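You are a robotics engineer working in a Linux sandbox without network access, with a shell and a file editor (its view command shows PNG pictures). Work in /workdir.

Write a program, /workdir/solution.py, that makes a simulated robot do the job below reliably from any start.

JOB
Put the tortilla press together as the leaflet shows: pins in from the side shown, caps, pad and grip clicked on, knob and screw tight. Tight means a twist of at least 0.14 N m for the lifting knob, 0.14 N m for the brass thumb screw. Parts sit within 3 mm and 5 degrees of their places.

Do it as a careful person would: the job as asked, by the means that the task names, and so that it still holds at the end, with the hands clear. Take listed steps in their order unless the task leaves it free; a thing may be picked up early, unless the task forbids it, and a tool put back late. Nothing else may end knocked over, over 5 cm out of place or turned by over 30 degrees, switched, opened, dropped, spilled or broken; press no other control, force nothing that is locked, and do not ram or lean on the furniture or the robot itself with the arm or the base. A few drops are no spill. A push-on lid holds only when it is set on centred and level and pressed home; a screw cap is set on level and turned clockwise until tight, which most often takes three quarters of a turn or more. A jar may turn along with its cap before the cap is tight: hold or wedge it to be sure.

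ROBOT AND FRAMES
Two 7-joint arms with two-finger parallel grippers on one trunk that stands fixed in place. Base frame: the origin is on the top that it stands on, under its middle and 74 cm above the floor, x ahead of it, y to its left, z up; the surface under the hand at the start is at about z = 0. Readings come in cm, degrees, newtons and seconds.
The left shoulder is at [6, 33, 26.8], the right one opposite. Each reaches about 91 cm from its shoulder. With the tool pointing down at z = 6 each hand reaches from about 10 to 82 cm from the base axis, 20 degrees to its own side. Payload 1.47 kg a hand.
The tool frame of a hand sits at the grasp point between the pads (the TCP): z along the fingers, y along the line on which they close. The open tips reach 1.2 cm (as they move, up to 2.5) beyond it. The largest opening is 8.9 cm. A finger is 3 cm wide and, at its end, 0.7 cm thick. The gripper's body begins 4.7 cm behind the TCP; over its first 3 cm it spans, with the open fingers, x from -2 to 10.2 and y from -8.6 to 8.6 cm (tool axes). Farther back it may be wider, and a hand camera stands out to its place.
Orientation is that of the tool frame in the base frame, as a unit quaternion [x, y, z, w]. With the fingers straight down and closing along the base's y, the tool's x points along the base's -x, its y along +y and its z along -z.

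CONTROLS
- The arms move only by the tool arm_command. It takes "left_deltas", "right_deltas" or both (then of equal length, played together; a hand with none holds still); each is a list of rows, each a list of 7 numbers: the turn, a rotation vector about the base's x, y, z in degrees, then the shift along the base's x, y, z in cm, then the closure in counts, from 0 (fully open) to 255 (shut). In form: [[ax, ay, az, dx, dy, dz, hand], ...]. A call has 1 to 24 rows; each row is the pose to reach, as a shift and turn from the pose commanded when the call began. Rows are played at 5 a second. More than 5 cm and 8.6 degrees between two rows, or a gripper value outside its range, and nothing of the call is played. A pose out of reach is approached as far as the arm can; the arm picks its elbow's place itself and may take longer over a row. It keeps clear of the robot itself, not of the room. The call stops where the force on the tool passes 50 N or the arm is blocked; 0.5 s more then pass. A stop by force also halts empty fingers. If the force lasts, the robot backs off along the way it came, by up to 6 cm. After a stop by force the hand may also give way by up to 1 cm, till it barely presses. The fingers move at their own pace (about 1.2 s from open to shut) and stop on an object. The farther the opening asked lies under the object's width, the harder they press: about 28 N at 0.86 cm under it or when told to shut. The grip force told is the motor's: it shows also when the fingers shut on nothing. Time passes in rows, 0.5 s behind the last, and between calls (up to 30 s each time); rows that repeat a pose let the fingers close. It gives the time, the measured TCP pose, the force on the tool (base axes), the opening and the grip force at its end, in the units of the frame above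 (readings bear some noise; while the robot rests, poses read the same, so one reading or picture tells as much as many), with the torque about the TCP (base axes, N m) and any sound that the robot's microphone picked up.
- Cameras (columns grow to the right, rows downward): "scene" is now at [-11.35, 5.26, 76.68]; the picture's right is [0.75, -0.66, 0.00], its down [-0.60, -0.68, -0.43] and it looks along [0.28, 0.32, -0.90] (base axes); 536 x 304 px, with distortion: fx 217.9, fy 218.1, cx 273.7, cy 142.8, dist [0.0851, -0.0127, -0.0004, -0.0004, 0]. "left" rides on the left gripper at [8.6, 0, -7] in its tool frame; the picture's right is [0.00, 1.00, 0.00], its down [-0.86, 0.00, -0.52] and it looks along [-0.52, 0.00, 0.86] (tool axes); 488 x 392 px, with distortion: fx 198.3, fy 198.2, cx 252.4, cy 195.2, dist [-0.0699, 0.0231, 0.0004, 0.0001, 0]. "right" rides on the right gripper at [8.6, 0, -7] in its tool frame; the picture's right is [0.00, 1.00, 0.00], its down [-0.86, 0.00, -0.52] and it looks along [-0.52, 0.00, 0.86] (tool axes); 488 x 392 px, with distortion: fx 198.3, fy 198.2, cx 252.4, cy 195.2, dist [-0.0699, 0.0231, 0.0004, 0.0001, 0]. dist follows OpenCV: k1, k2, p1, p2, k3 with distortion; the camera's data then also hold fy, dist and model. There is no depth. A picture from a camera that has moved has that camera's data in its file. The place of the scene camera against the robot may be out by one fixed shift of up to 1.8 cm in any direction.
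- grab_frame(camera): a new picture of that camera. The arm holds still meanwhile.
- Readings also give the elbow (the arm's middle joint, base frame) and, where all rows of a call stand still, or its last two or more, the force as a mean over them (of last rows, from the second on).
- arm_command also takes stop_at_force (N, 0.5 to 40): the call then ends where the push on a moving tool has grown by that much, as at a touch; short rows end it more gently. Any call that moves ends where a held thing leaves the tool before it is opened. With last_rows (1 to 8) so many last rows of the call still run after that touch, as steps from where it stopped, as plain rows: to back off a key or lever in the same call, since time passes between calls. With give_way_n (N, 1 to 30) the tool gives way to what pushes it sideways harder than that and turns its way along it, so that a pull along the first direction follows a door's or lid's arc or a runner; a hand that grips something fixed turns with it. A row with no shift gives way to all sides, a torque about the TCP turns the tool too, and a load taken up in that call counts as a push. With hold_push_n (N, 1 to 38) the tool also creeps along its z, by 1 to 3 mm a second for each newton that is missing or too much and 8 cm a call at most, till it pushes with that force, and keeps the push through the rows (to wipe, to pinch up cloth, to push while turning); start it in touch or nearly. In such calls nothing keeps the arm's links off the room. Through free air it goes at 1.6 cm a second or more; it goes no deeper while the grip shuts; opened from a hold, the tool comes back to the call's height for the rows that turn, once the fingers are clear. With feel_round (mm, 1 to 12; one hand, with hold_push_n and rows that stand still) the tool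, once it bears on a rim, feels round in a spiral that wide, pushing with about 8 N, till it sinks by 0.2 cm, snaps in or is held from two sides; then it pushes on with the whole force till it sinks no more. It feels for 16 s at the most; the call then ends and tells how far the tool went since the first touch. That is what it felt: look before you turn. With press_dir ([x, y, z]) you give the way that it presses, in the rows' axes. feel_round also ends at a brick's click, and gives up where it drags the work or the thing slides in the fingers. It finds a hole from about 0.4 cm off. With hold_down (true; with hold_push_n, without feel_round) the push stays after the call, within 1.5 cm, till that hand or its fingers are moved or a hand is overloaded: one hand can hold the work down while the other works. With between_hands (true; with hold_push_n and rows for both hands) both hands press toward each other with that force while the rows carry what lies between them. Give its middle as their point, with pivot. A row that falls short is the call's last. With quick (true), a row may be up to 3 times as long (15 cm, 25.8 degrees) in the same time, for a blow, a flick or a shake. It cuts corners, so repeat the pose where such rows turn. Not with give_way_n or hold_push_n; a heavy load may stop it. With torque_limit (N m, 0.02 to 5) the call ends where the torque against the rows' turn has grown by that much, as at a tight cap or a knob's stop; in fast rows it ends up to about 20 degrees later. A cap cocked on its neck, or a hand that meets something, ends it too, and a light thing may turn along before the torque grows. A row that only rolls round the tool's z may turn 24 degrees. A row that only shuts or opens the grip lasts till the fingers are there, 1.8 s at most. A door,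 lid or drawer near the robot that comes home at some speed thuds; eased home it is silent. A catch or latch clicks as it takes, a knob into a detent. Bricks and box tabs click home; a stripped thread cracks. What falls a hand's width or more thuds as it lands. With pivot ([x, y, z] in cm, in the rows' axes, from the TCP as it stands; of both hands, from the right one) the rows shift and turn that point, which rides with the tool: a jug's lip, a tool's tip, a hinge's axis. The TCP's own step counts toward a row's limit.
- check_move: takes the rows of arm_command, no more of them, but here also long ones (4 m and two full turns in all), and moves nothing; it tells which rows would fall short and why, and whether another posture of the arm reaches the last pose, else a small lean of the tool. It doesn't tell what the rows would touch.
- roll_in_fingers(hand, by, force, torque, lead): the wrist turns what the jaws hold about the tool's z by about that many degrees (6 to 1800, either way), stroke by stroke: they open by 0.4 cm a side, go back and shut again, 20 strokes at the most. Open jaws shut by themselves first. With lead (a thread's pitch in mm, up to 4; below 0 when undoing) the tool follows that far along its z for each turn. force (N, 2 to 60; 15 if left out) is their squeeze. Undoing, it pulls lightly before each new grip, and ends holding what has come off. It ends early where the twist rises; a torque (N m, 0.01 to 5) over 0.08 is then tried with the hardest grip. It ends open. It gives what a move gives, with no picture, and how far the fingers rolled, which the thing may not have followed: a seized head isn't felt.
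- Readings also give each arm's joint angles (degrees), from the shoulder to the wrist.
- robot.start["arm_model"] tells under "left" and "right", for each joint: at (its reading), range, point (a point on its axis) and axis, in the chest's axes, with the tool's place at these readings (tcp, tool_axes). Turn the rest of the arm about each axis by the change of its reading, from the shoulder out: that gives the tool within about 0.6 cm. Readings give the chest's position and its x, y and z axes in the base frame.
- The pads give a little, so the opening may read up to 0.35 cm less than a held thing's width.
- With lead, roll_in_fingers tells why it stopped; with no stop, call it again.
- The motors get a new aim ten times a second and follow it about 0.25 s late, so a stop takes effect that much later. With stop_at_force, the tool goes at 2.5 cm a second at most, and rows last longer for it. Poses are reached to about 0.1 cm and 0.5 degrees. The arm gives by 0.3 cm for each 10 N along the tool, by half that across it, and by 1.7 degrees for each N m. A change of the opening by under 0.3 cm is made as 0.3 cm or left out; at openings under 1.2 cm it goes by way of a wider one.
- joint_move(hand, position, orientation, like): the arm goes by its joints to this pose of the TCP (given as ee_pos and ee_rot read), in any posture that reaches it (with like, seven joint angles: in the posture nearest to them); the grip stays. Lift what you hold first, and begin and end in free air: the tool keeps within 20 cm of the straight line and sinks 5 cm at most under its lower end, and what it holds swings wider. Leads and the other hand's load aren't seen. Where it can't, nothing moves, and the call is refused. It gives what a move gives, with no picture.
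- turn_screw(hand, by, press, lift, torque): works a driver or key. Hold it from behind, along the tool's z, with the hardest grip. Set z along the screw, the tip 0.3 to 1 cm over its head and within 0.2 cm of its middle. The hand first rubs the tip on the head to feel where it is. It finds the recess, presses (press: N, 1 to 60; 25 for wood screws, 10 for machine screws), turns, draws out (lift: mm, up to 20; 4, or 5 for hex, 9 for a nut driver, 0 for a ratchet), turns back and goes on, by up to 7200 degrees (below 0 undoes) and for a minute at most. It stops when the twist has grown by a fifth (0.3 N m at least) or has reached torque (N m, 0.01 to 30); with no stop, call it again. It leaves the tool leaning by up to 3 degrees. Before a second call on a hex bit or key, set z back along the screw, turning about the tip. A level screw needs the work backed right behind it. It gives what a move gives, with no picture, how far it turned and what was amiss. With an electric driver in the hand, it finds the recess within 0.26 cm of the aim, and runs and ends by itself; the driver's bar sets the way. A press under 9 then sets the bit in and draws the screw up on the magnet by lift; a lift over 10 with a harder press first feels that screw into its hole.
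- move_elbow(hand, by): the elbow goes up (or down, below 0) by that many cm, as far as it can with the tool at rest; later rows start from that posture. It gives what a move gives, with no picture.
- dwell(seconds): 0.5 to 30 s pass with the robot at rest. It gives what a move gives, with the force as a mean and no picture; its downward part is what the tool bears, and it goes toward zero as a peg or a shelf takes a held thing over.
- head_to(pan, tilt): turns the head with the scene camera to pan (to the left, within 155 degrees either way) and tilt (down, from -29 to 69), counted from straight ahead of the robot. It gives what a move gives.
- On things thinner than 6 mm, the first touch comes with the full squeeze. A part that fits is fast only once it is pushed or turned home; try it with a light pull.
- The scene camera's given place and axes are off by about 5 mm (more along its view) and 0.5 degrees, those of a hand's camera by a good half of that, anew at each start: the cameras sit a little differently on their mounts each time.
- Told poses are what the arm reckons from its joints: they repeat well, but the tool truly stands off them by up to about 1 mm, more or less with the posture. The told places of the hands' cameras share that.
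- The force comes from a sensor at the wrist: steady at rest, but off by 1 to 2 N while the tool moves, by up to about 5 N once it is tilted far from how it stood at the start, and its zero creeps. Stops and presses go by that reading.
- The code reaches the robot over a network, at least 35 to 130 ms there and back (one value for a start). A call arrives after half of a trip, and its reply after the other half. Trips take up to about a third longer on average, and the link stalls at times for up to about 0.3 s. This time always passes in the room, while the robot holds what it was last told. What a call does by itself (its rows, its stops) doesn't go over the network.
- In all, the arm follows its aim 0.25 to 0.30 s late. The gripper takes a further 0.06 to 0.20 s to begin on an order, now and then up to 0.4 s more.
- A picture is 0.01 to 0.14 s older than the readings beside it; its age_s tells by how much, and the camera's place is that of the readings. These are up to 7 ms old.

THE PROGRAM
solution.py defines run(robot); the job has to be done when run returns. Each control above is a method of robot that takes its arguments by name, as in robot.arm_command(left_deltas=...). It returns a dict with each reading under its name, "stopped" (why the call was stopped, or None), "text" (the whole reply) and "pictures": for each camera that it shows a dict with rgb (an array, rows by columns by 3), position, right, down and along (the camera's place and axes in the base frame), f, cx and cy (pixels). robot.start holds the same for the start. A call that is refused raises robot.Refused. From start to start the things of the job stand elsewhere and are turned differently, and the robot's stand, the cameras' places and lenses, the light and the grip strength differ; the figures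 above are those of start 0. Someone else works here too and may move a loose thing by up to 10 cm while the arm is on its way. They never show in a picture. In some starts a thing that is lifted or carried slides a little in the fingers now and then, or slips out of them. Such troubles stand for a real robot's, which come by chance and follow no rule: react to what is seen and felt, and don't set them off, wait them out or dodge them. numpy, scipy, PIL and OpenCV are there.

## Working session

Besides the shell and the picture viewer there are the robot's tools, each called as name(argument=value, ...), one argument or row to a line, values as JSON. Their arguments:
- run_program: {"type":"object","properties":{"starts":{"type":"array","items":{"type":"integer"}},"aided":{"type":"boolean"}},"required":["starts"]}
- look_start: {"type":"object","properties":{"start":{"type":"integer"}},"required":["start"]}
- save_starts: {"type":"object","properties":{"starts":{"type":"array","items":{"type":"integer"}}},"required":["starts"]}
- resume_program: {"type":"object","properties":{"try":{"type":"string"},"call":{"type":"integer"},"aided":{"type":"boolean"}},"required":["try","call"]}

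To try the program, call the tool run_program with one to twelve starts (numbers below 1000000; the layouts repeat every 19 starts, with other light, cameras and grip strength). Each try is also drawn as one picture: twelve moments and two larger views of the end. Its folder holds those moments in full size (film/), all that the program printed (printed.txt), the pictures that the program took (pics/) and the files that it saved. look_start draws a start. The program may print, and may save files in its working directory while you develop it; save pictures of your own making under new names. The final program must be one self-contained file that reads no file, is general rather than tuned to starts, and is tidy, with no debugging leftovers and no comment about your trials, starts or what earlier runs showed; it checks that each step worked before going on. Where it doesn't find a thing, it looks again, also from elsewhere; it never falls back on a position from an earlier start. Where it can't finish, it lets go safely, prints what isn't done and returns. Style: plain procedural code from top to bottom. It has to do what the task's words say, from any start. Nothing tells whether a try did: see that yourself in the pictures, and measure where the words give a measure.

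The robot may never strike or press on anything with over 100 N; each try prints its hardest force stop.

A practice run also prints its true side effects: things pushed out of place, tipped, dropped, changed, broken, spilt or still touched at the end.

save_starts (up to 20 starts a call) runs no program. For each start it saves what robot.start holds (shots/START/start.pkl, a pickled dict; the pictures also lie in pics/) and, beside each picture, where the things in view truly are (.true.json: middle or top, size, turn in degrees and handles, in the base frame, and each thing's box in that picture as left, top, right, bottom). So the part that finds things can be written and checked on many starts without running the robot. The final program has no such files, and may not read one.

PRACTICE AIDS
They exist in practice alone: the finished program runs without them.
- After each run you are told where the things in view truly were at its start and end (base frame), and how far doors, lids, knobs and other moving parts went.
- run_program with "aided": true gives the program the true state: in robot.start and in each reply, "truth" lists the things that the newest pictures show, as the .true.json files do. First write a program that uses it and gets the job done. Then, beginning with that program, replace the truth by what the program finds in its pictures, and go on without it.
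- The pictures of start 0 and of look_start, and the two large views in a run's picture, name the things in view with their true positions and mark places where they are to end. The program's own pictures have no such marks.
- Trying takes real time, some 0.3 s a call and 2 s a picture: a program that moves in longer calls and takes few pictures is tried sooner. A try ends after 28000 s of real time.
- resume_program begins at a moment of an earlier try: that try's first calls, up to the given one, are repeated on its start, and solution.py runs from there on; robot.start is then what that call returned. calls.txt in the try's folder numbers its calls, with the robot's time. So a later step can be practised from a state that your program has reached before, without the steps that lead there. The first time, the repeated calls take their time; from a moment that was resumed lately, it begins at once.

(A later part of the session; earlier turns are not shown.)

```bash
cd /workdir && cat src/m_secure.py src/n_run.py; cat dev/mk.sh; cat dev/x.py; cat dev/ed.py
```

```text
# ---------------------------------------------------------------- making the parts fast

def come_to(name, tools, costs, opening, touching):
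    """Brings a hand over the handiest of some tool frames, given in the axes of a part's bearer, and looks from there.

    Gives the hand, that frame's index and the view."""
    bearer, maps = SEATS[name][0], obstacles(*touching)
    table = np.array([strain(hand, WORLD[bearer] @ tools, (opening,), maps) + costs for hand in HANDS])
    if not np.isfinite(table.min()):
        make_room(0.0)
        raise Trouble("there is no room to work on the %s" % name)
    row, index = np.unravel_index(table.argmin(), table.shape)
    hand, before = HANDS[row], WORLD[bearer]
    travel(hand, shifted(before @ tools[index], 5 * Z))
    set_gap(hand, opening)
    view = look(hand)
    check_bearer(name, [view])
    if apart(before, WORLD[bearer]) > 1.5:
        raise Trouble("the press has shifted")
    return hand, index, view


def holds_at_seat(name):
    """The fitting grasps of a part on its seat, in its bearer's axes, with what speaks against each."""
    tools, costs = grasps(kind_of(name), True)
    goals = spins(name, SEATS[name][1])
    return (goals[None] @ tools[:, None]).reshape(-1, 4, 4), np.repeat(costs, len(goals))


def out_of_seat(name, view):
    """Finds a part at its seat. Tells how far out it stands along its z."""
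    if not on_seat(name, [view]):
        FAILED.append((view["camera"], view["tool"]))
        lose(name, "is not on its seat")
    return standing_out(name)


def press_till_snap(hand, direction, step):
    """Presses on bit by bit. Tells whether a snap was heard."""
    snaps, start, before = NOW["snaps"], tool(hand)[:3, 3], np.array(NOW[hand + "_force"])
    for _ in range(14):
        stopped = move(hand, shifted(tool(hand), direction * step), step)
        if stopped or NOW["snaps"] > snaps or (before - NOW[hand + "_force"]) @ direction > 30 or (tool(hand)[:3, 3] - start) @ direction > 1.5:
            break
    return NOW["snaps"] > snaps


def check_lying(name):
    """Makes sure that the liner, the plate or the lever lies in its place, and centres it within its hinge's play."""
    hinged = {"plate": "back cap", "lever": "front cap"}.get(name) in DONE
    handles = ("knob", "screw") if hinged and name == "plate" else (name,)
    if len(handles) > 1:
        tools = np.array([SEATS[name][1] @ pointing_down(SEATS[handle][1][:3, 3] + Z * 3.7, yaw, lean) for handle in handles
                          for lean in (0, -15, 15) for yaw in (90, -90)])
        costs = np.zeros(len(tools))
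    else:
        tools, costs = holds_at_seat(name)
    hand, index, view = come_to(name, tools, costs, max(OPENING[handle] for handle in handles), handles)
    if not on_seat(name, [view]):
        FAILED.append((hand, view["tool"]))
        if not hinged:
            forget(name)
        raise Trouble("the %s is not seen on its seat" % name)
    off = inverse(seat_of(name)) @ WORLD[name]
    if hinged and abs(at(off, (0, 12 * (name == "lever"), 0))[0]) > 0.12:
        close_at(hand, WORLD["base"] @ tools[index], handles[index * len(handles) // len(tools)])
        let_go(hand, gap(hand) + 1.2)
    elif not hinged and (np.linalg.norm(off[:3, 3]) > (0.3 if name == "liner" else 0.45) or np.linalg.norm(rotation_between(np.eye(4), off)) > 4.5):
        del BEARER[name]
        raise Trouble("the %s lies askew" % name)


def push_pin_home(name):
    tools, costs = holds_at_seat(name)
    hand, index, view = come_to(name, tools, costs, OPENING["pin"], (name,))
    out = out_of_seat(name, view)
    if out > 0.17:
        home = WORLD["base"] @ tools[index]
        close_at(hand, shifted(home, seat_of(name)[:3, 2] * out), name)
        left = push(hand, shifted(home, seat_of(name)[:3, 2] * -0.3), 6, 0.2)
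        let_go(hand, WIDTH["pin"] + 1.2)
        if left > 0.7:
            raise Trouble("the %s does not go home" % name)


def click_cap(name):
    """One finger holds the pin by pressing on its head, while the other squeezes the cap on."""
    pin, tip = name.replace("cap", "pin"), frame((-3.2, SEATS[name][1][1, 3], 4.4), turn(Y, 3))
    tools = np.array([tip @ pointing_down(X * OPEN_GAP / 2, yaw, lean) @ frame(-Z * tip_reach(OPEN_GAP))
                      for lean in (0, -12, 12) for yaw in (90, -90)])
    hand, index, view = come_to(name, tools, np.repeat([0, 1, 1], 2), OPEN_GAP, (name, pin))
    DONE.discard(pin)
    out = out_of_seat(name, view)
    if out_of_seat(pin, view) > 0.45:
        raise Trouble("the %s has slid back" % pin)
    goal, snaps = shifted(WORLD["base"] @ tools[index], WORLD["base"][:3, 0] * max(0.0, out - 0.45)), NOW["snaps"]
    settle(hand, shifted(goal, 1.2 * Z))
    if push(hand, goal, 6, 0.2) < 0.8:
        pressure = (28, 30, 25)[NOW["troubles"] % 3]
        for force, closure in ((8, 0), (18, 0), (pressure, 0), (pressure, 255), (2, 255)):
            CLOSURE[hand] = closure
            play(hand, [tool(hand)] * 7, hold_push_n=force, press_dir=[0, 0, -1])
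        set_gap(hand, gap(hand) + 0.8)
    move(hand, shifted(tool(hand), 3 * Z), 1.0)
    if NOW["snaps"] == snaps:
        FAILED.append((hand, goal))
        raise Trouble("the %s has not clicked" % name)
    DONE.add(pin)


def click_pad(name):
    """Presses the pad home with the shut fingers."""
    top = SEATS[name][1][2, 3] + CORNERS[name][:, 2].max()
    tools = np.array([pointing_down((0, 0, top + 0.5), yaw, lean) @ frame(-Z * tip_reach(0)) for lean in (0, -10, 10) for yaw in range(0, 360, 30)])
    hand, index, view = come_to(name, tools, np.repeat([0, 1, 1], 12), 0.0, (name,))
    out_of_seat(name, view)
    goal, snaps = WORLD["plate"] @ tools[index], NOW["snaps"]
    move(hand, shifted(goal, Z))
    push(hand, shifted(goal, -Z), 6, 0.2)
    clicked = NOW["snaps"] > snaps or press_till_snap(hand, -Z, 0.25)
    move(hand, shifted(goal, 3 * Z))
    if not clicked:
        lose(name, "has not clicked")


def click_grip(name):
    """Takes the grip again and pushes it home; faster at each try, so that the press has no time to slide."""
    tools, costs = holds_at_seat(name)
    hand, index, view = come_to(name, tools, costs, OPENING[name], (name, "lever"))
    along = seat_of(name)[:3, 2]
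    close_at(hand, shifted(WORLD["lever"] @ tools[index], along * out_of_seat(name, view)), name)
    start, clicked = tool(hand), press_till_snap(hand, -along, min(0.3 + 0.7 * NOW["troubles"], 2.4))
    move(hand, shifted(tool(hand), 0.25 * along + Z * (start[2, 3] - tool(hand)[2, 3])), 0.5)
    let_go(hand, OPENING[name])
    if not clicked:
        raise Trouble("the grip has not clicked")


def tighten(name):
    """Rolls the knob or the screw down its thread till the twist tells that it is tight."""
    place, run = SEATS[name][1][:3, 3], ENTRY[name][0]
    tools = np.array([pointing_down(place + Z * (3.65 + run), yaw) for yaw in range(0, 360, 15)])
    hand, index, view = come_to(name, tools, 0, WIDTH[name] + 1.3, (name,))
    out = out_of_seat(name, view)
    goal = frame(middle_of(name, WORLD[name]) * [1, 1, 0] + Z * (seat_of(name)[2, 3] + 3.65 + out), (WORLD["plate"] @ tools[index])[:3, :3])
    close_at(hand, goal, name)
    stopped = None
    for _ in range(4):
        stopped = stopped or call("roll_in_fingers", hand=hand, by=1440, force=15, torque=0.21, lead=1.5 if name == "screw" else 1.0)
    let_go(hand, WIDTH[name] + 1.3)
    view = look(hand)
    check_bearer(name, [view])
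    if out_of_seat(name, view) > 0.3 or "twist" not in (stopped or ""):
        raise Trouble("the %s is not tight" % name)
    if name == "screw":
        DONE.discard("plate")


SECURE = {"liner": check_lying, "plate": check_lying, "lever": check_lying, "pin": push_pin_home, "cap": click_cap,
          "pad": click_pad, "grip": click_grip, "knob": tighten, "screw": tighten}


# ---------------------------------------------------------------- the job

def work_on(name):
    """Does the next thing that is needed to get a part home."""
    if LOAD and (LOAD["name"] != name or LOAD["misses"] > 2 or not LOAD["way"]["fitting"]):
        set_down()
    elif LOST:
        find(next(iter(LOST)))
    elif LOAD:
        deliver(name)
    elif NOW.get("roomy for") != name and BEARER.get(name) != SEATS[name][0]:
        NOW["roomy for"] = name
        make_room(3.0 if "plate" in BEARER else 1.5)
    elif name not in BEARER and kind_of(name) in RESTS and NOW.get("seen closely") != name:
        forget(name)
    elif BEARER.get(name) != SEATS[name][0]:
        fetch(name)
    else:
        SECURE[kind_of(name)](name)
        put(name, seat_of(name))
        DONE.add(name)


def assemble():
    """Works through the leaflet's steps that are not done. Tells whether all of them are done then."""
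    rounds, troubles = dict.fromkeys(SEATS, 0), dict.fromkeys(SEATS, 0)
    while len(DONE) < len(SEATS):
        name = next(name for name in SEATS if name not in DONE)
        if rounds[name] > 70 or troubles[name] > 15:
            return False
        rounds[name] += 1
        NOW["troubles"] = troubles[name]
        try:
            work_on(name)
        except Trouble as trouble:
            print("%s: %s" % (name, trouble))
            troubles[name] += 1
            if LOAD:
                LOAD["misses"] += 1
    return True


def clear_away():
    """Puts down what is still held and takes the hands clear."""
    for action in (lambda: LOAD and set_down(), lambda: LOAD and let_go(LOAD["hand"], OPEN_GAP), lambda: glide(BUSY[0], PARK[BUSY[0]])):
        try:
            action()
        except Trouble as trouble:
            print(trouble)


def run(robot):
    NOW.update(robot.start, robot=robot, snaps=0, surveys=0)
    LOST.update(dict.fromkeys(("base", "board", "liner", "plate", "pad", "knob", "screw")))
    if assemble():
        DONE.difference_update(("plate", "back pin", "lever", "front pin"))
        assemble()
    clear_away()
    missing = [name for name in SEATS if name not in DONE]
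    print("Not done: " + ", ".join(missing) if missing else "The press is put together.")
#!/bin/bash
# mk.sh [experiment.py] : library + logger + experiment -> solution.py
cd /workdir; cat $(ls src/[a-y]_*.py) dev/x.py $1 > solution.py; python3 -c "import ast;ast.parse(open('solution.py').read())"; date


# ======================================================== development logger
import pickle, time, traceback, copy
np.set_printoptions(precision=2, suppress=True, linewidth=200)
TN={'base':'press base','board':'parts board','liner':'press liner','plate':'top plate','pad':'lever pad','knob':'lifting knob','screw':'brass thumb screw','lever':'press lever','grip':'lever grip','pin':'hinge pin','cap':'pin cap'}
_LOG=open('log.txt','w'); _N=[0]; _VIEWS=[]; _STATES=[]; _DEPTH=[0]
def log(*a):
    print('%4d %6.1f'%(_N[0],NOW.get('clock',0)),'  '*_DEPTH[0]+' '.join(str(x) for x in a),file=_LOG,flush=True)
def ps(T): return '%s x%.1f z%s'%(T[:3,3],heading(T[:3,0]),np.round(T[:3,2],3))
def terr(name,T):
    if T is None: return ''
    k=kind_of(name); ts=[t for t in (NOW.get('truth') or []) if t['name']==TN[k]]
    if not ts: return ''
    m=middle_of(name,T); t=min(ts,key=lambda t:np.linalg.norm(m-t['centre']))
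    if k in RESTS: return 'ERR %s tilt %.0f/%s'%(m-t['centre'],angle(T[:3,2],Z),t['tilt'])
    yaw=heading(T[:3,0])
    return 'ERR %s yaw %.1f'%(m-t['centre'],wrap(yaw-t['yaw']))
class _Spy:
    def __init__(s,r): s._r=r; s.start=r.start; s.Refused=r.Refused
    def __getattr__(s,n):
        f=getattr(s._r,n)
        def g(**k):
            _N[0]+=1
            try: r=f(**k)
            except s._r.Refused as e:
                log('REFUSED',n,str(e)[:200]); raise
            if n=='grab_frame':
                if 'truth' in r: NOW['truth']=r['truth']
                return r
            h=k.get('hand') or ('left' if 'left_deltas' in k else 'right')
            ex=[l for l in r['text'].split('\n') if l.startswith(('heard','fingers rolled'))]
            F=np.array(r[h+'_force'])
            if r['stopped'] or ex or np.linalg.norm(F)>4 or n!='arm_command':
                log('.',n[:5],h[0],r[h+'_ee_pos'],'F',F,'gap',r[h+'_finger_gap'],(r['stopped'] or '')[:70],ex or '','t=%.1f'%r['clock'])
            return r
        return g
def _wrap(fn,before=None,after=None,indent=False):
    f=globals()[fn]
    def g(*a,**k):
        if before: log(before(*a,**k))
        _DEPTH[0]+=indent; t0=time.process_time()
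        try: r=f(*a,**k)
        finally: _DEPTH[0]-=indent
        if after:
            s=after(r,*a,**k)
            if s: log(s+(' cpu %.1f'%(time.process_time()-t0) if time.process_time()-t0>1 else ''))
        return r
    globals()[fn]=g
def _state(): return copy.deepcopy(dict(WORLD=WORLD,BEARER=BEARER,MOUNT=MOUNT,LOAD=LOAD,LOST=LOST,DONE=DONE,FAILED=FAILED,BUSY=BUSY,CLOSURE=CLOSURE,WOOD=WOOD,NOW={k:v for k,v in NOW.items() if k not in ('robot','pictures','arm_model')}))
def _looked(v,hand):
    _VIEWS.append(dict(call=_N[0],camera=hand,told=v['tool']@MOUNT[hand],focal=v['focal'],centre=v['centre'],dist=v['dist'],tool=v['tool'],gap=v['gap'],joints={h:joints_of(h) for h in HANDS},state=_state()))
    return 'look %s %s'%(hand,ps(tool(hand)))
def _work(name):
    _STATES.append((_N[0],name,_state())); return '== work_on '+name
def _way(w): return w and '%s cost %.1f start-tool %s goal-tool %s'%(w['hand'],w['cost'],ps(w['start']@w['grasp']),ps(w['goal']@w['grasp']))
_wrap('look',after=_looked)
_wrap('work_on',before=_work,indent=True)
_wrap('fit_mount',after=lambda r,v:'mount %s share %.2f'%(r[0][:3,3]-[8.6,0,-7],r[1]))
_wrap('search',after=lambda r,n,*a:'search %s mark %.2f %s %s'%(n,r[0],r[1] is not None and ps(r[1]),terr(n,r[1])))
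_wrap('way_to_seat',after=lambda r,n,s:_DEPTH[0]<=2 and 'way_to_seat %s'%_way(r))
_wrap('way_by_table',after=lambda r,n,s:'way_by_table %s'%_way(r),indent=True)
_wrap('roomier_places',after=lambda r,*a:'roomier %s from %s cramp %.1f'%(len(r[0]) and '%s %.1f'%(ps(r[0][0]),r[1][0]),ps(WORLD['base']),cramping(WORLD['base'][None])[0]))
_wrap('way_to_shove',after=lambda r,n,*a:'way_to_shove %s %s'%(n,r and '%s %.1f %s -> %s'%(r['hand'],r['cost'],ps(r['start']),r['end'][:3,3])))
_wrap('push',after=lambda r,h,g,l,*a:'push left %.2f lim %s at %s'%(r,l,tool(h)[:3,3]))
_wrap('travel',after=lambda r,h,g:'travelled %s %s q%s'%(h,ps(tool(h)),joints_of(h).round(0)))
_wrap('out_of_seat',after=lambda r,n,*a:'out_of_seat %s %.2f'%(n,r))
_wrap('close_at',after=lambda r,h,g,n:'closed on %s gap %.2f at %s'%(n,gap(h),ps(tool(h))))
_wrap('let_go',after=lambda r,h,o:'let go')
_LAST={}
_fit=fit
def fit(name,T,views,*a,**k):
    r=_fit(name,T,views,*a,**k); _LAST.setdefault('shares',[]).append(r[1]); return r
_judged=judged
def judged(*a,**k):
    r=_judged(*a,**k); _LAST.setdefault('marks',[]).append(r[0]); return r
def _clear(f):
    def g(*a,**k):
        _LAST.clear(); return f(*a,**k)
    return g
for _n in ('refit','check_loose','check_load'): globals()[_n]=_clear(globals()[_n])
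_wrap('refit',after=lambda r,n,v,*a,**k:'refit %s %s share %.2f col %.2f %s %s'%(n,r,max(_LAST['shares']),colour_match(n,WORLD[n],v),ps(WORLD[n]),terr(n,WORLD[n])))
_wrap('check_loose',after=lambda r,n,v:'loose %s mark %.2f %s %s'%(n,max(_LAST['marks']),ps(WORLD[n]),terr(n,WORLD[n])))
_wrap('check_load',after=lambda r,v:'load share %.2f n%d moved %s turned %s %s'%(max(_LAST['shares']),len(_LAST['shares']),middle_of(LOAD['name'],LOAD['frame'])-middle_of(LOAD['name'],LOAD['taken']),rotation_between(LOAD['taken'],LOAD['frame']).round(1),terr(LOAD['name'],load_frame()))+' TAKEN '+terr(LOAD['name'],tool(LOAD['hand'])@LOAD['taken'])+' s0 %.2f'%_LAST['shares'][0])
_wrap('lose',before=lambda n,w:'LOSE %s %s marks %s'%(n,w,np.round(max(_LAST.get('marks',[0])),2)))
for _n in ('find','fetch','deliver','set_down','make_room','clear_away'): _wrap(_n,before=lambda *a,_n=_n:_n+' '+' '.join(map(str,a)),indent=True)
_print=print
def print(*a,**k):
    if 'file' not in k: log('PRINT',*a); _print('[%d %.0f]'%(_N[0],NOW.get('clock',0)),*a)
    else: _print(*a,**k)
_run=run
def run(robot):
    try: _run(_Spy(robot))
    except Exception:
        print(traceback.format_exc()[-1200:])
    finally:
        pickle.dump(dict(views=_VIEWS,states=_STATES,ROOM={k:(v.astype(np.float16) if v.dtype.kind=='f' else v) for k,v in ROOM.items()}),open('log.pkl','wb'))
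        print('cpu %.0f'%time.process_time())
def sub(f,a,b):
    f='/workdir/'+f; s=open(f).read(); assert a in s,(f,a); open(f,'w').write(s.replace(a,b))
def between(f,a,b,new):
    f='/workdir/'+f; s=open(f).read(); i=s.index(a); j=s.index(b,i) if b else len(s); open(f,'w').write(s[:i]+new+s[j:])
```

```bash
cd /workdir && cat dev/rl.py dev/ov.py dev/emb.py dev/lg.sh; ls runs | tail -30
```

```text
"""Offline access to the views of a logged run: R=Run('026_start1'); v=R.view(191) restores the state and gives the view."""
import pickle,glob,sys,time,copy,os
for f in sorted(glob.glob('/workdir/src/[a-y]_*.py')): exec(open(f).read())
np.set_printoptions(precision=2, suppress=True, linewidth=200)
TN={'base':'press base','board':'parts board','liner':'press liner','plate':'top plate','pad':'lever pad','knob':'lifting knob','screw':'brass thumb screw','lever':'press lever','grip':'lever grip','pin':'hinge pin','cap':'pin cap'}
def ps(T): return '%s x%.1f z%s'%(T[:3,3],heading(T[:3,0]),np.round(T[:3,2],3))
def terr(name,T):
    if T is None: return ''
    k=kind_of(name); ts=[t for t in (NOW.get('truth') or []) if t['name']==TN[k]]
    if not ts: return ''
    m=middle_of(name,T); t=min(ts,key=lambda t:np.linalg.norm(m-t['centre']))
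    if k in RESTS: return 'ERR %s tilt %.0f/%s'%(m-t['centre'],angle(T[:3,2],Z),t['tilt'])
    return 'ERR %s yaw %.1f'%(m-t['centre'],wrap(heading(T[:3,0])-t['yaw']))
def restore(st):
    st=copy.deepcopy(st)
    for T in st['WORLD'].values(): T[:3,:3]=Rotation.from_matrix(T[:3,:3]).as_matrix()
    for k,v in st.items():
        g=globals()[k]
        if isinstance(g,list): g[:]=v
        else: g.clear(); g.update(v)
class Run:
    def __init__(s,name):
        s.dir='/workdir/runs/'+name; d=pickle.load(open(s.dir+'/log.pkl','rb'))
        s.views={v['call']:v for v in d['views']}; s.files=dict(zip(s.views,sorted((f for f in glob.glob(s.dir+'/pics/*.png') if not os.path.basename(f).startswith('000')),key=lambda f:int(os.path.basename(f).split('_')[0])))); s.states=d['states']
        s.room={k:(v.astype(np.float32) if v.dtype.kind=='f' else v) for k,v in d['ROOM'].items()}; ROOM.update(s.room)
        s.mount=None; m={}
        for h in HANDS:
            cs=[c for c in sorted(s.views) if s.views[c]['camera']==h][:3]
            if len(cs)==3:
                v0=s.views[cs[0]]; MOUNT[h]=inverse(v0['tool'])@v0['told']; m[h]=fit_mount([s.view(c,False) for c in cs])[0]
        s.mount=m; MOUNT.update(m)
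    def state(s,call):
        ROOM.update(s.room); restore([st for st in s.states if st[0]<=call][-1][2]); MOUNT.update(s.mount)
    def view(s,call,state=True):
        m=s.views[call]; st=m['state']
        if state: ROOM.update(s.room); restore(st); MOUNT.update(s.mount)
        rgb=cv2.imread(s.files[call])[:,:,::-1].copy()
        L=st['LOAD']; loads=[(shape_of(L['name']),m['tool']@L['frame'])] if L else []
        pic=dict(rgb=rgb,position=m['told'][:3,3],right=m['told'][:3,0],down=m['told'][:3,1],along=m['told'][:3,2],f=m['focal'][0],fy=m['focal'][1],cx=m['centre'][0],cy=m['centre'][1],dist=m['dist'])
        return make_view(pic,m['camera'],m['tool'],m['gap'],robot_shapes(m['joints'],m['camera']),loads)
def overlay(v,things,sc=2,held=()):
    """things: names in WORLD or (name,T)"""
    im=cv2.resize(v['rgb'][:,:,::-1],None,fx=sc,fy=sc,interpolation=cv2.INTER_CUBIC)
    for th in things:
        n,T=(th,WORLD[th]) if isinstance(th,str) else th
        isload=LOAD and LOAD['name']==n
        p,uv,nr=seen_edges(v,shape_of(n),T,[] if isload else (neighbours(n,T) if n in WORLD else [])+v['loads'])
        if len(p)<2: continue
        off,st=edge_offsets(v,uv,nr,1.5); ok=(abs(off)<1.1)&(st>4)
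        for u,o in zip(uv,ok): cv2.circle(im,tuple(int(round(x*16)) for x in (u+.5)*sc-.5),12,(0,255,0) if o else (255,0,255),-1,cv2.LINE_AA,4)
    return im
def grid(ims,cols,out):
    H=max(i.shape[0] for i in ims);W=max(i.shape[1] for i in ims)
    ims=[cv2.copyMakeBorder(i,0,H-i.shape[0],0,W-i.shape[1],0) for i in ims]
    while len(ims)%cols: ims.append(ims[0]*0)
    cv2.imwrite(out,np.vstack([np.hstack(ims[i:i+cols]) for i in range(0,len(ims),cols)]))
def crop(im,v,point,half,sc):
    u=project(v,[point])[0]*sc; x,y=int(u[0]),int(u[1]); h=int(half*sc)
    im=cv2.copyMakeBorder(im,h,h,h,h,0); x=min(max(x,0),im.shape[1]-2*h); y=min(max(y,0),im.shape[0]-2*h)
    return im[y:y+2*h,x:x+2*h]
"""ov.py out cols scale run:call:name,name ..."""
exec(open('/workdir/dev/rl.py').read())
ims=[]
for a in sys.argv[4:]:
    r,c,n=a.split(':'); R=Run(r); v=R.view(int(c))
    th=[x for x in n.split(',') if x in WORLD]+([(LOAD['name'],load_frame())] if LOAD and 'L' in n.split(',') else [])
    ims.append(overlay(v,th,float(sys.argv[3])))
grid(ims,int(sys.argv[2]),'/workdir/v/'+sys.argv[1]+'.png')
"""emb.py run call experiment.py : builds solution.py that restores the logged state at that call (a view's call or a work_on call) and runs exp(robot)"""
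import sys,base64,zlib,subprocess
exec(open('/workdir/dev/rl.py').read())
R=Run(sys.argv[1]); call=int(sys.argv[2])
cands=[(c,0,v['state']) for c,v in R.views.items() if c<=call]+[(c,1,st) for c,n,st in R.states if c<=call]
c,_,st=sorted(cands,key=lambda x:x[:2])[-1]
st=copy.deepcopy(st); st['MOUNT']=R.mount
st['NOW']={k:v for k,v in st['NOW'].items() if k in ('snaps','surveys','troubles','roomy for','seen closely')}
room={k:(v.astype(np.float16) if v.dtype.kind=='f' else v) for k,v in R.room.items()}
blob=base64.b64encode(zlib.compress(pickle.dumps((st,room),2))).decode()
open('/tmp/exp.py','w').write('''
import base64,zlib
_BLOB=%r
def _run(robot):
    st,room=pickle.loads(zlib.decompress(base64.b64decode(_BLOB)))
    for k,v in st.items():
        g=globals()[k]
        if isinstance(g,list): g[:]=v
        else: g.update(v)
    ROOM.update({k:(v.astype(np.float32) if v.dtype.kind=='f' else v) for k,v in room.items()})
    NOW.update(robot.start,robot=robot)
    if 'left_ee_pos' not in NOW or 'right_ee_pos' not in NOW: call('dwell',seconds=0.5)
    _N[0]=%d
    exp(robot)
'''%(blob,call)+open(sys.argv[3]).read())
print('state of call',c); subprocess.call(['/workdir/dev/mk.sh','/tmp/exp.py'])
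#!/bin/bash
# lg.sh run from to [width]
awk -v a=$2 -v b=$3 '$1>=a && $1<=b' /workdir/runs/$1/log.txt | grep -v " look \|== work_on" | sed -E 's/  +/ /g; s/stopped in row ([0-9]+) \([a-z]+ hand\): the force on the tool changed.*  ?t=/STOP\1 t=/; s/\[ /[/g' | cut -c1-${4:-190}
030_start1
031_start1
032_start1
032_start10
032_start12
032_start13
032_start14
032_start15
032_start16
032_start17
032_start18
032_start2
032_start3
032_start8
033_start17
034_start17
035_start10
036_start13
036_start14
036_start17
036_start19
036_start21
036_start24
036_start25
036_start26
036_start29
036_start3
036_start30
036_start8
037_start17
```

```bash
cd /workdir && for s in 17 29 21; do echo == $s; cat runs/036_start$s/printed.txt | head -50; done; ls dev
```

```text
== 17
[90 168] plate: the base has been moved
[96 178] plate: the base can't be found
[190 351] back cap: the back cap has not clicked
[231 432] pad: the left hand did not get to [16. 29.  6.]
[238 442] pad: the left hand did not get to [16. 29.  6.]
[243 454] pad: the left hand did not get to [13. 27.  3.]
[247 464] pad: the left hand did not get to [16. 32.  3.]
[251 474] pad: the left hand did not get to [13. 27.  3.]
[255 484] pad: the left hand did not get to [16. 32.  3.]
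[259 494] pad: the left hand did not get to [16. 32.  3.]
[263 505] pad: the left hand did not get to [13. 27.  3.]
[267 515] pad: the left hand did not get to [16. 32.  3.]
[271 526] pad: the left hand did not get to [13. 27.  3.]
[275 537] pad: the left hand did not get to [16. 32.  3.]
[279 547] pad: the left hand did not get to [16. 32.  3.]
[283 557] pad: the left hand did not get to [13. 27.  3.]
[287 568] pad: the left hand did not get to [16. 32.  3.]
[291 578] pad: the left hand did not get to [13. 27.  3.]
[295 589] pad: the left hand did not get to [16. 32.  3.]
[296 593] Not done: pad, knob, screw, lever, front pin, front cap, grip
[296 593] cpu 132
== 29
[338 872] lever: the lever does not go in
[364 906] lever: the lever does not go in
[391 945] lever: the lever does not go in
[438 1018] lever: the lever does not go in
[464 1057] lever: the lever stops short of its seat
[480 1085] lever: the lever is not seen on its seat
[512 1143] lever: the lever can't be found
[548 1206] lever: the lever is not where it was
[576 1251] lever: the lever can't be found
[606 1302] lever: the lever can't be found
[638 1356] lever: the lever can't be found
[666 1405] lever: the lever can't be found
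[692 1451] lever: the lever can't be found
[726 1508] lever: the lever can't be found
[756 1559] lever: the lever can't be found
[784 1606] lever: the lever can't be found
[787 1615] Not done: lever, front pin, front cap, grip
[787 1615] cpu 138
== 21
[75 148] plate: the base has been moved
[81 158] plate: the base can't be found
[108 215] plate: the plate has slipped out of the fingers
[127 246] plate: the base has been moved
[133 256] plate: the base can't be found
[167 319] plate: the base has been moved
[173 329] plate: the base can't be found
[466 1109] front cap: the front cap has slipped out of the fingers
[484 1144] front cap: the fingers did not close on the front cap
[493 1161] front cap: the fingers did not close on the front cap
[502 1177] front cap: the fingers did not close on the front cap
[604 1364] The press is put together.
[604 1364] cpu 153
cam.py
dimfit.py
e1.py
e10.py
e11.py
e12.py
e13.py
e14.py
e15.py
e16.py
e2.py
e20.py
e21.py
e22.py
e3.py
e4.py
e40.py
e41.py
e42.py
e5.py
e50.py
e6.py
e7.py
e8.py
e9.py
ed.py
emb.py
f1.py
f2.py
f3.py
f4.py
f5.py
f6.py
f7.py
g1.py
g2.py
g3.py
g4.py
g5.py
g6.py
g7.py
g8.py
g9.py
kin.py
lay.py
lg.sh
lib0.py
logs.py
mk.sh
mont.py
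mounts21.pkl
ov.py
p1.py
p2.py
p3.py
rl.py
t_bearer.py
t_bearer2.py
t_chk.py
t_hole.py
t_load.py
t_load2.py
t_pin.py
t_plan.py
t_plan2.py
t_search.py
t_seat.py
view.py
x.py
```

```bash
cd /workdir && cat dev/t_bearer2.py; cat dev/t_plan2.py; cat dev/e50.py; dev/lg.sh 036_start17 215 260 200
```

```text
import pickle,numpy as np
np.set_printoptions(precision=2,suppress=True)
rows=pickle.load(open('/tmp/rows_027_start0.pkl','rb'))+pickle.load(open('/tmp/rows_027_start6.pkl','rb'))
for n in dict.fromkeys(x[2] for x in rows):
    rs=[x for x in rows if x[2]==n]; P=lambda f,q=(50,90,100):np.percentile([f(x) for x in rs],q)
    print('%-10s %3d'%(n,len(rs)),'share',P(lambda x:x[5],(0,10,50)),'fine',P(lambda x:x[6],(0,50)),'new',P(lambda x:np.linalg.norm(x[8][:2])),P(lambda x:abs(x[9])),'old',P(lambda x:np.linalg.norm(x[10][:2])),P(lambda x:abs(x[11])),'t',P(lambda x:x[12],(50,100)))
for x in rows:
    if not x[4] or np.linalg.norm(x[8][:2])>0.32: print(x[0],x[1],x[2],x[4],'%.2f %.2f'%x[5:7],x[8],'%.1f'%x[9],x[10],'col %.2f'%x[13])
exec(open('/workdir/dev/rl.py').read())
def wy(w): return w and '%s cost %.1f start %s goal %s'%(w['hand'],w['cost'],ps(w['start']),ps(w['goal']))
for r in sorted(glob.glob('/workdir/runs/032_*')):
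    R=Run(os.path.basename(r))
    c=[s[0] for s in R.states if not s[2]['LOST']][0]
    R.state(c); FAILED.clear()
    t=time.time(); p,cs=roomier_places((0,-8,8,-16,16),1.5)
    w=best_way('base',WORLD['base'],p,False,cs)
    print(r[-8:],'cramp %.1f'%cramping(WORLD['base'][None])[0],len(p),len(p) and '%.1f'%cramping(p[:1])[0],wy(w),'%.1f'%(time.time()-t))
import re
def chk(hand,frames,closure):
    here=tool(hand)
    rows=[[*map(float,rotation_between(here,T)),*map(float,T[:3,3]-here[:3,3]),closure] for T in frames]
    try: r=NOW['robot']._r.check_move(**{hand+'_deltas':rows})
    except Exception as e: return 'REF '+str(e)
    return r['text']
def _run(robot):
    NOW.update(robot.start, robot=robot, snaps=0, surveys=0)
    out=[]; S=np.array([6,33,0.])
    for h in ('left','right'):
        travel(h,pointing_down((28,24,20),-22,15))
        for bearing in (-22,-60) if h=='left' else (-22,-60,10):
          d=turn(Z,bearing)@X
          for op in (4.3,0.0):
            set_gap(h,op)
            for rel in (0,-45,45,-90,90):
              for lean in (0,15,30,45,60) if abs(rel)<90 else (0,):
                for z in (0.2,) if rel or bearing!=-22 else (0.2,3,6,10):
                  fr=[tip_at(S+d*r+Z*zz,bearing+rel,lean,op) for r,zz in ((22,10),(22,z),(4,z))]
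                  t=chk(h,fr,CLOSURE[h]); m=re.search(r'\(row (\d+): ([^;]*); short by ([\d.]+)',t)
                  out.append(dict(hand=h,bearing=bearing,op=op,rel=rel,lean=lean,z=z,text=t,goal=fr[-1]))
    pickle.dump(out,open('chk.pkl','wb'))
 216 402.9 make_room 3.0
 216 402.9 roomier 0 from [30.56 51.02 0. ] x-94.2 z[0. 0. 1.] cramp 1.0
 216 402.9 roomier 0 from [30.56 51.02 0. ] x-94.2 z[0. 0. 1.] cramp 1.0
 216 402.9 way_to_shove base None
 216 402.9 find pad
 218 410.8 travelled left [19.76 26.72 20.35] x-30.2 z[-0.14 0.09 -0.99] q[34. -62. -7. 163. -6. 88. 2.]
 220 413.6 travelled left [19.68 32.31 20.28] x30.0 z[-0.15 -0.09 -0.98] q[9. -68. -10. 165. -4. 91. 36.]
 222 418.3 travelled left [14.81 23.96 20.39] x-89.6 z[0. 0.17 -0.98] q[60. -72. -2. 167. -7. 94. -30.]
 223 418.3 search pad mark 1.87 [14.72 29.49 0.01] x-10.5 z[0. -0. 1.] ERR [-0.08 -0.01 0.01] tilt 0/0 cpu 2.3
 223 418.3 fetch pad
 223 418.3 way_to_seat None
 223 418.3 way_by_table left cost 13.2 start-tool [15.33 29.27 3.06] x-20.0 z[-0.47 0.17 -0.87] goal-tool [6. 61.64 3.06] x90.0 z[-0. -0.5 -0.87] cpu 2.8
 224 426.7 travelled left [15.31 29.16 11.06] x-20.2 z[-0.47 0.17 -0.87] q[32. -43. -12. 171. -6. 80. 7.]
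 226 428.4 loose pad mark 1.59 [14.7 29.44 0.01] x-10.1 z[0. -0. 1.] ERR [-0.1 -0.06 0.01] tilt 0/0
 228 429.4 loose pad mark 1.52 [14.69 29.46 0.01] x-10.1 z[0. -0. 1.] ERR [-0.11 -0.04 0.01] tilt 0/0
 231 432.3 PRINT pad: the left hand did not get to [16. 29. 6.]
 231 432.3 fetch pad
 231 432.3 way_to_seat None
 231 432.3 way_by_table left cost 19.4 start-tool [15.18 29.05 3.07] x-40.0 z[-0.38 0.32 -0.87] goal-tool [6. 61.64 3.06] x90.0 z[-0. -0.5 -0.87] cpu 2.8
 232 437.6 travelled left [15.15 28.99 11.06] x-39.8 z[-0.39 0.32 -0.86] q[40. -42. -8. 172. -8. 81. -1.]
 233 437.6 loose pad mark 1.45 [14.69 29.47 0.01] x-10.1 z[0. -0. 1.] ERR [-0.11 -0.03 0.01] tilt 0/0
 235 438.7 loose pad mark 1.46 [14.7 29.49 0.01] x-10.1 z[0. -0. 1.] ERR [-0.1 -0.01 0.01] tilt 0/0
 238 441.6 PRINT pad: the left hand did not get to [16. 29. 6.]
 238 441.6 fetch pad
 238 441.6 way_to_seat None
 238 441.6 way_by_table left cost 24.3 start-tool [15.34 29.37 3.07] x-10.0 z[-0.49 0.09 -0.87] goal-tool [6. 61.64 3.06] x90.0 z[-0. -0.5 -0.87] cpu 2.9
 238 441.6 way_to_shove pad left 20.6 [13.2 26.67 3. ] x-60.0 z[-0.25 0.43 -0.87] -> [18.03 30.72 3. ]
 239 448.5 travelled left [13.25 26.62 10.95] x-60.2 z[-0.24 0.43 -0.87] q[52. -44. 0. 173. -4. 81. -7.]
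 242 452.3 push left 8.34 lim 3 at [13.25 26.61 10.94]
 243 453.5 PRINT pad: the left hand did not get to [13. 27. 3.]
 243 453.5 fetch pad
 243 453.5 way_to_seat None
 243 453.5 way_by_table left cost 26.2 start-tool [15.34 29.37 3.07] x-10.0 z[-0.49 0.09 -0.87] goal-tool [6. 61.64 3.06] x90.0 z[-0. -0.5 -0.87] cpu 2.7
 243 453.5 way_to_shove pad left 30.6 [16.23 31.59 3. ] x-30.0 z[-0.43 0.25 -0.87] -> [15.14 25.38 3. ]
 244 460.2 travelled left [16.15 31.55 11.01] x-30.2 z[-0.43 0.25 -0.87] q[32. -43. -13. 172. -12. 81. -1.]
 246 462.6 push left 8.13 lim 3 at [16.17 31.55 10.73]
 247 463.7 PRINT pad: the left hand did not get to [16. 32. 3.]
 247 463.7 fetch pad
 247 463.7 way_to_seat None
 247 463.7 way_by_table left cost 30.1 start-tool [16.03 29. 2.71] x160.0 z[-0.81 0.3 -0.5 ] goal-tool [-1.03 60.45 2.69] x-150.0 z[-0.75 -0.43 -0.5 ] cpu 2.7
 247 463.7 way_to_shove pad left 41.6 [13.2 26.67 3. ] x-60.0 z[-0.25 0.43 -0.87] -> [18.03 30.72 3. ]
 248 470.4 travelled left [13.25 26.65 10.93] x-60.2 z[-0.25 0.44 -0.86] q[52. -43. -1. 172. -5. 81. -6.]
 250 472.6 push left 8.33 lim 3 at [13.25 26.65 10.93]
 251 473.7 PRINT pad: the left hand did not get to [13. 27. 3.]
 251 473.7 fetch pad
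 251 473.7 way_to_seat None
 251 473.7 way_by_table left cost 31.9 start-tool [16.03 29. 2.71] x160.0 z[-0.81 0.3 -0.5 ] goal-tool [-1.03 60.45 2.69] x-150.0 z[-0.75 -0.43 -0.5 ] cpu 2.6
 251 473.7 way_to_shove pad left 49.7 [16.23 31.59 3. ] x-30.0 z[-0.43 0.25 -0.87] -> [15.14 25.38 3. ]
 252 480.2 travelled left [16.32 31.59 10.97] x-29.9 z[-0.44 0.25 -0.86] q[32. -42. -14. 171. -12. 81. -1.]
 254 482.8 push left 8.06 lim 3 at [16.24 31.6 10.66]
 255 483.9 PRINT pad: the left hand did not get to [16. 32. 3.]
 255 483.9 fetch pad
 255 483.9 way_to_seat None
 255 483.9 way_by_table left cost 34.4 start-tool [16.03 29. 2.71] x160.0 z[-0.81 0.3 -0.5 ] goal-tool [-1.03 60.45 2.69] x-150.0 z[-0.75 -0.43 -0.5 ] cpu 3.0
 255 483.9 way_to_shove pad left 61.8 [16.23 31.59 3. ] x-30.0 z[-0.43 0.25 -0.87] -> [15.14 25.38 3. ]
 256 490.7 travelled left [16.25 31.58 11.04] x-29.9 z[-0.43 0.24 -0.87] q[32. -43. -14. 171. -12. 81. -1.]
 258 493.1 push left 8.11 lim 3 at [16.29 31.56 10.71]
 259 494.1 PRINT pad: the left hand did not get to [16. 32. 3.]
 259 494.1 fetch pad
 259 494.1 way_to_seat None
 259 494.1 way_by_table left cost 37.0 start-tool [16.03 29. 2.71] x160.0 z[-0.81 0.3 -0.5 ] goal-tool [-1.03 60.45 2.69] x-150.0 z[-0.75 -0.43 -0.5 ] cpu 3.1
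 259 494.1 way_to_shove pad left 71.6 [13.2 26.67 3. ] x-60.0 z[-0.25 0.43 -0.87] -> [18.03 30.72 3. ]
 260 501.5 travelled left [13.26 26.71 10.92] x-60.3 z[-0.25 0.43 -0.87] q[52. -44. -1. 173. -5. 81. -6.]
```

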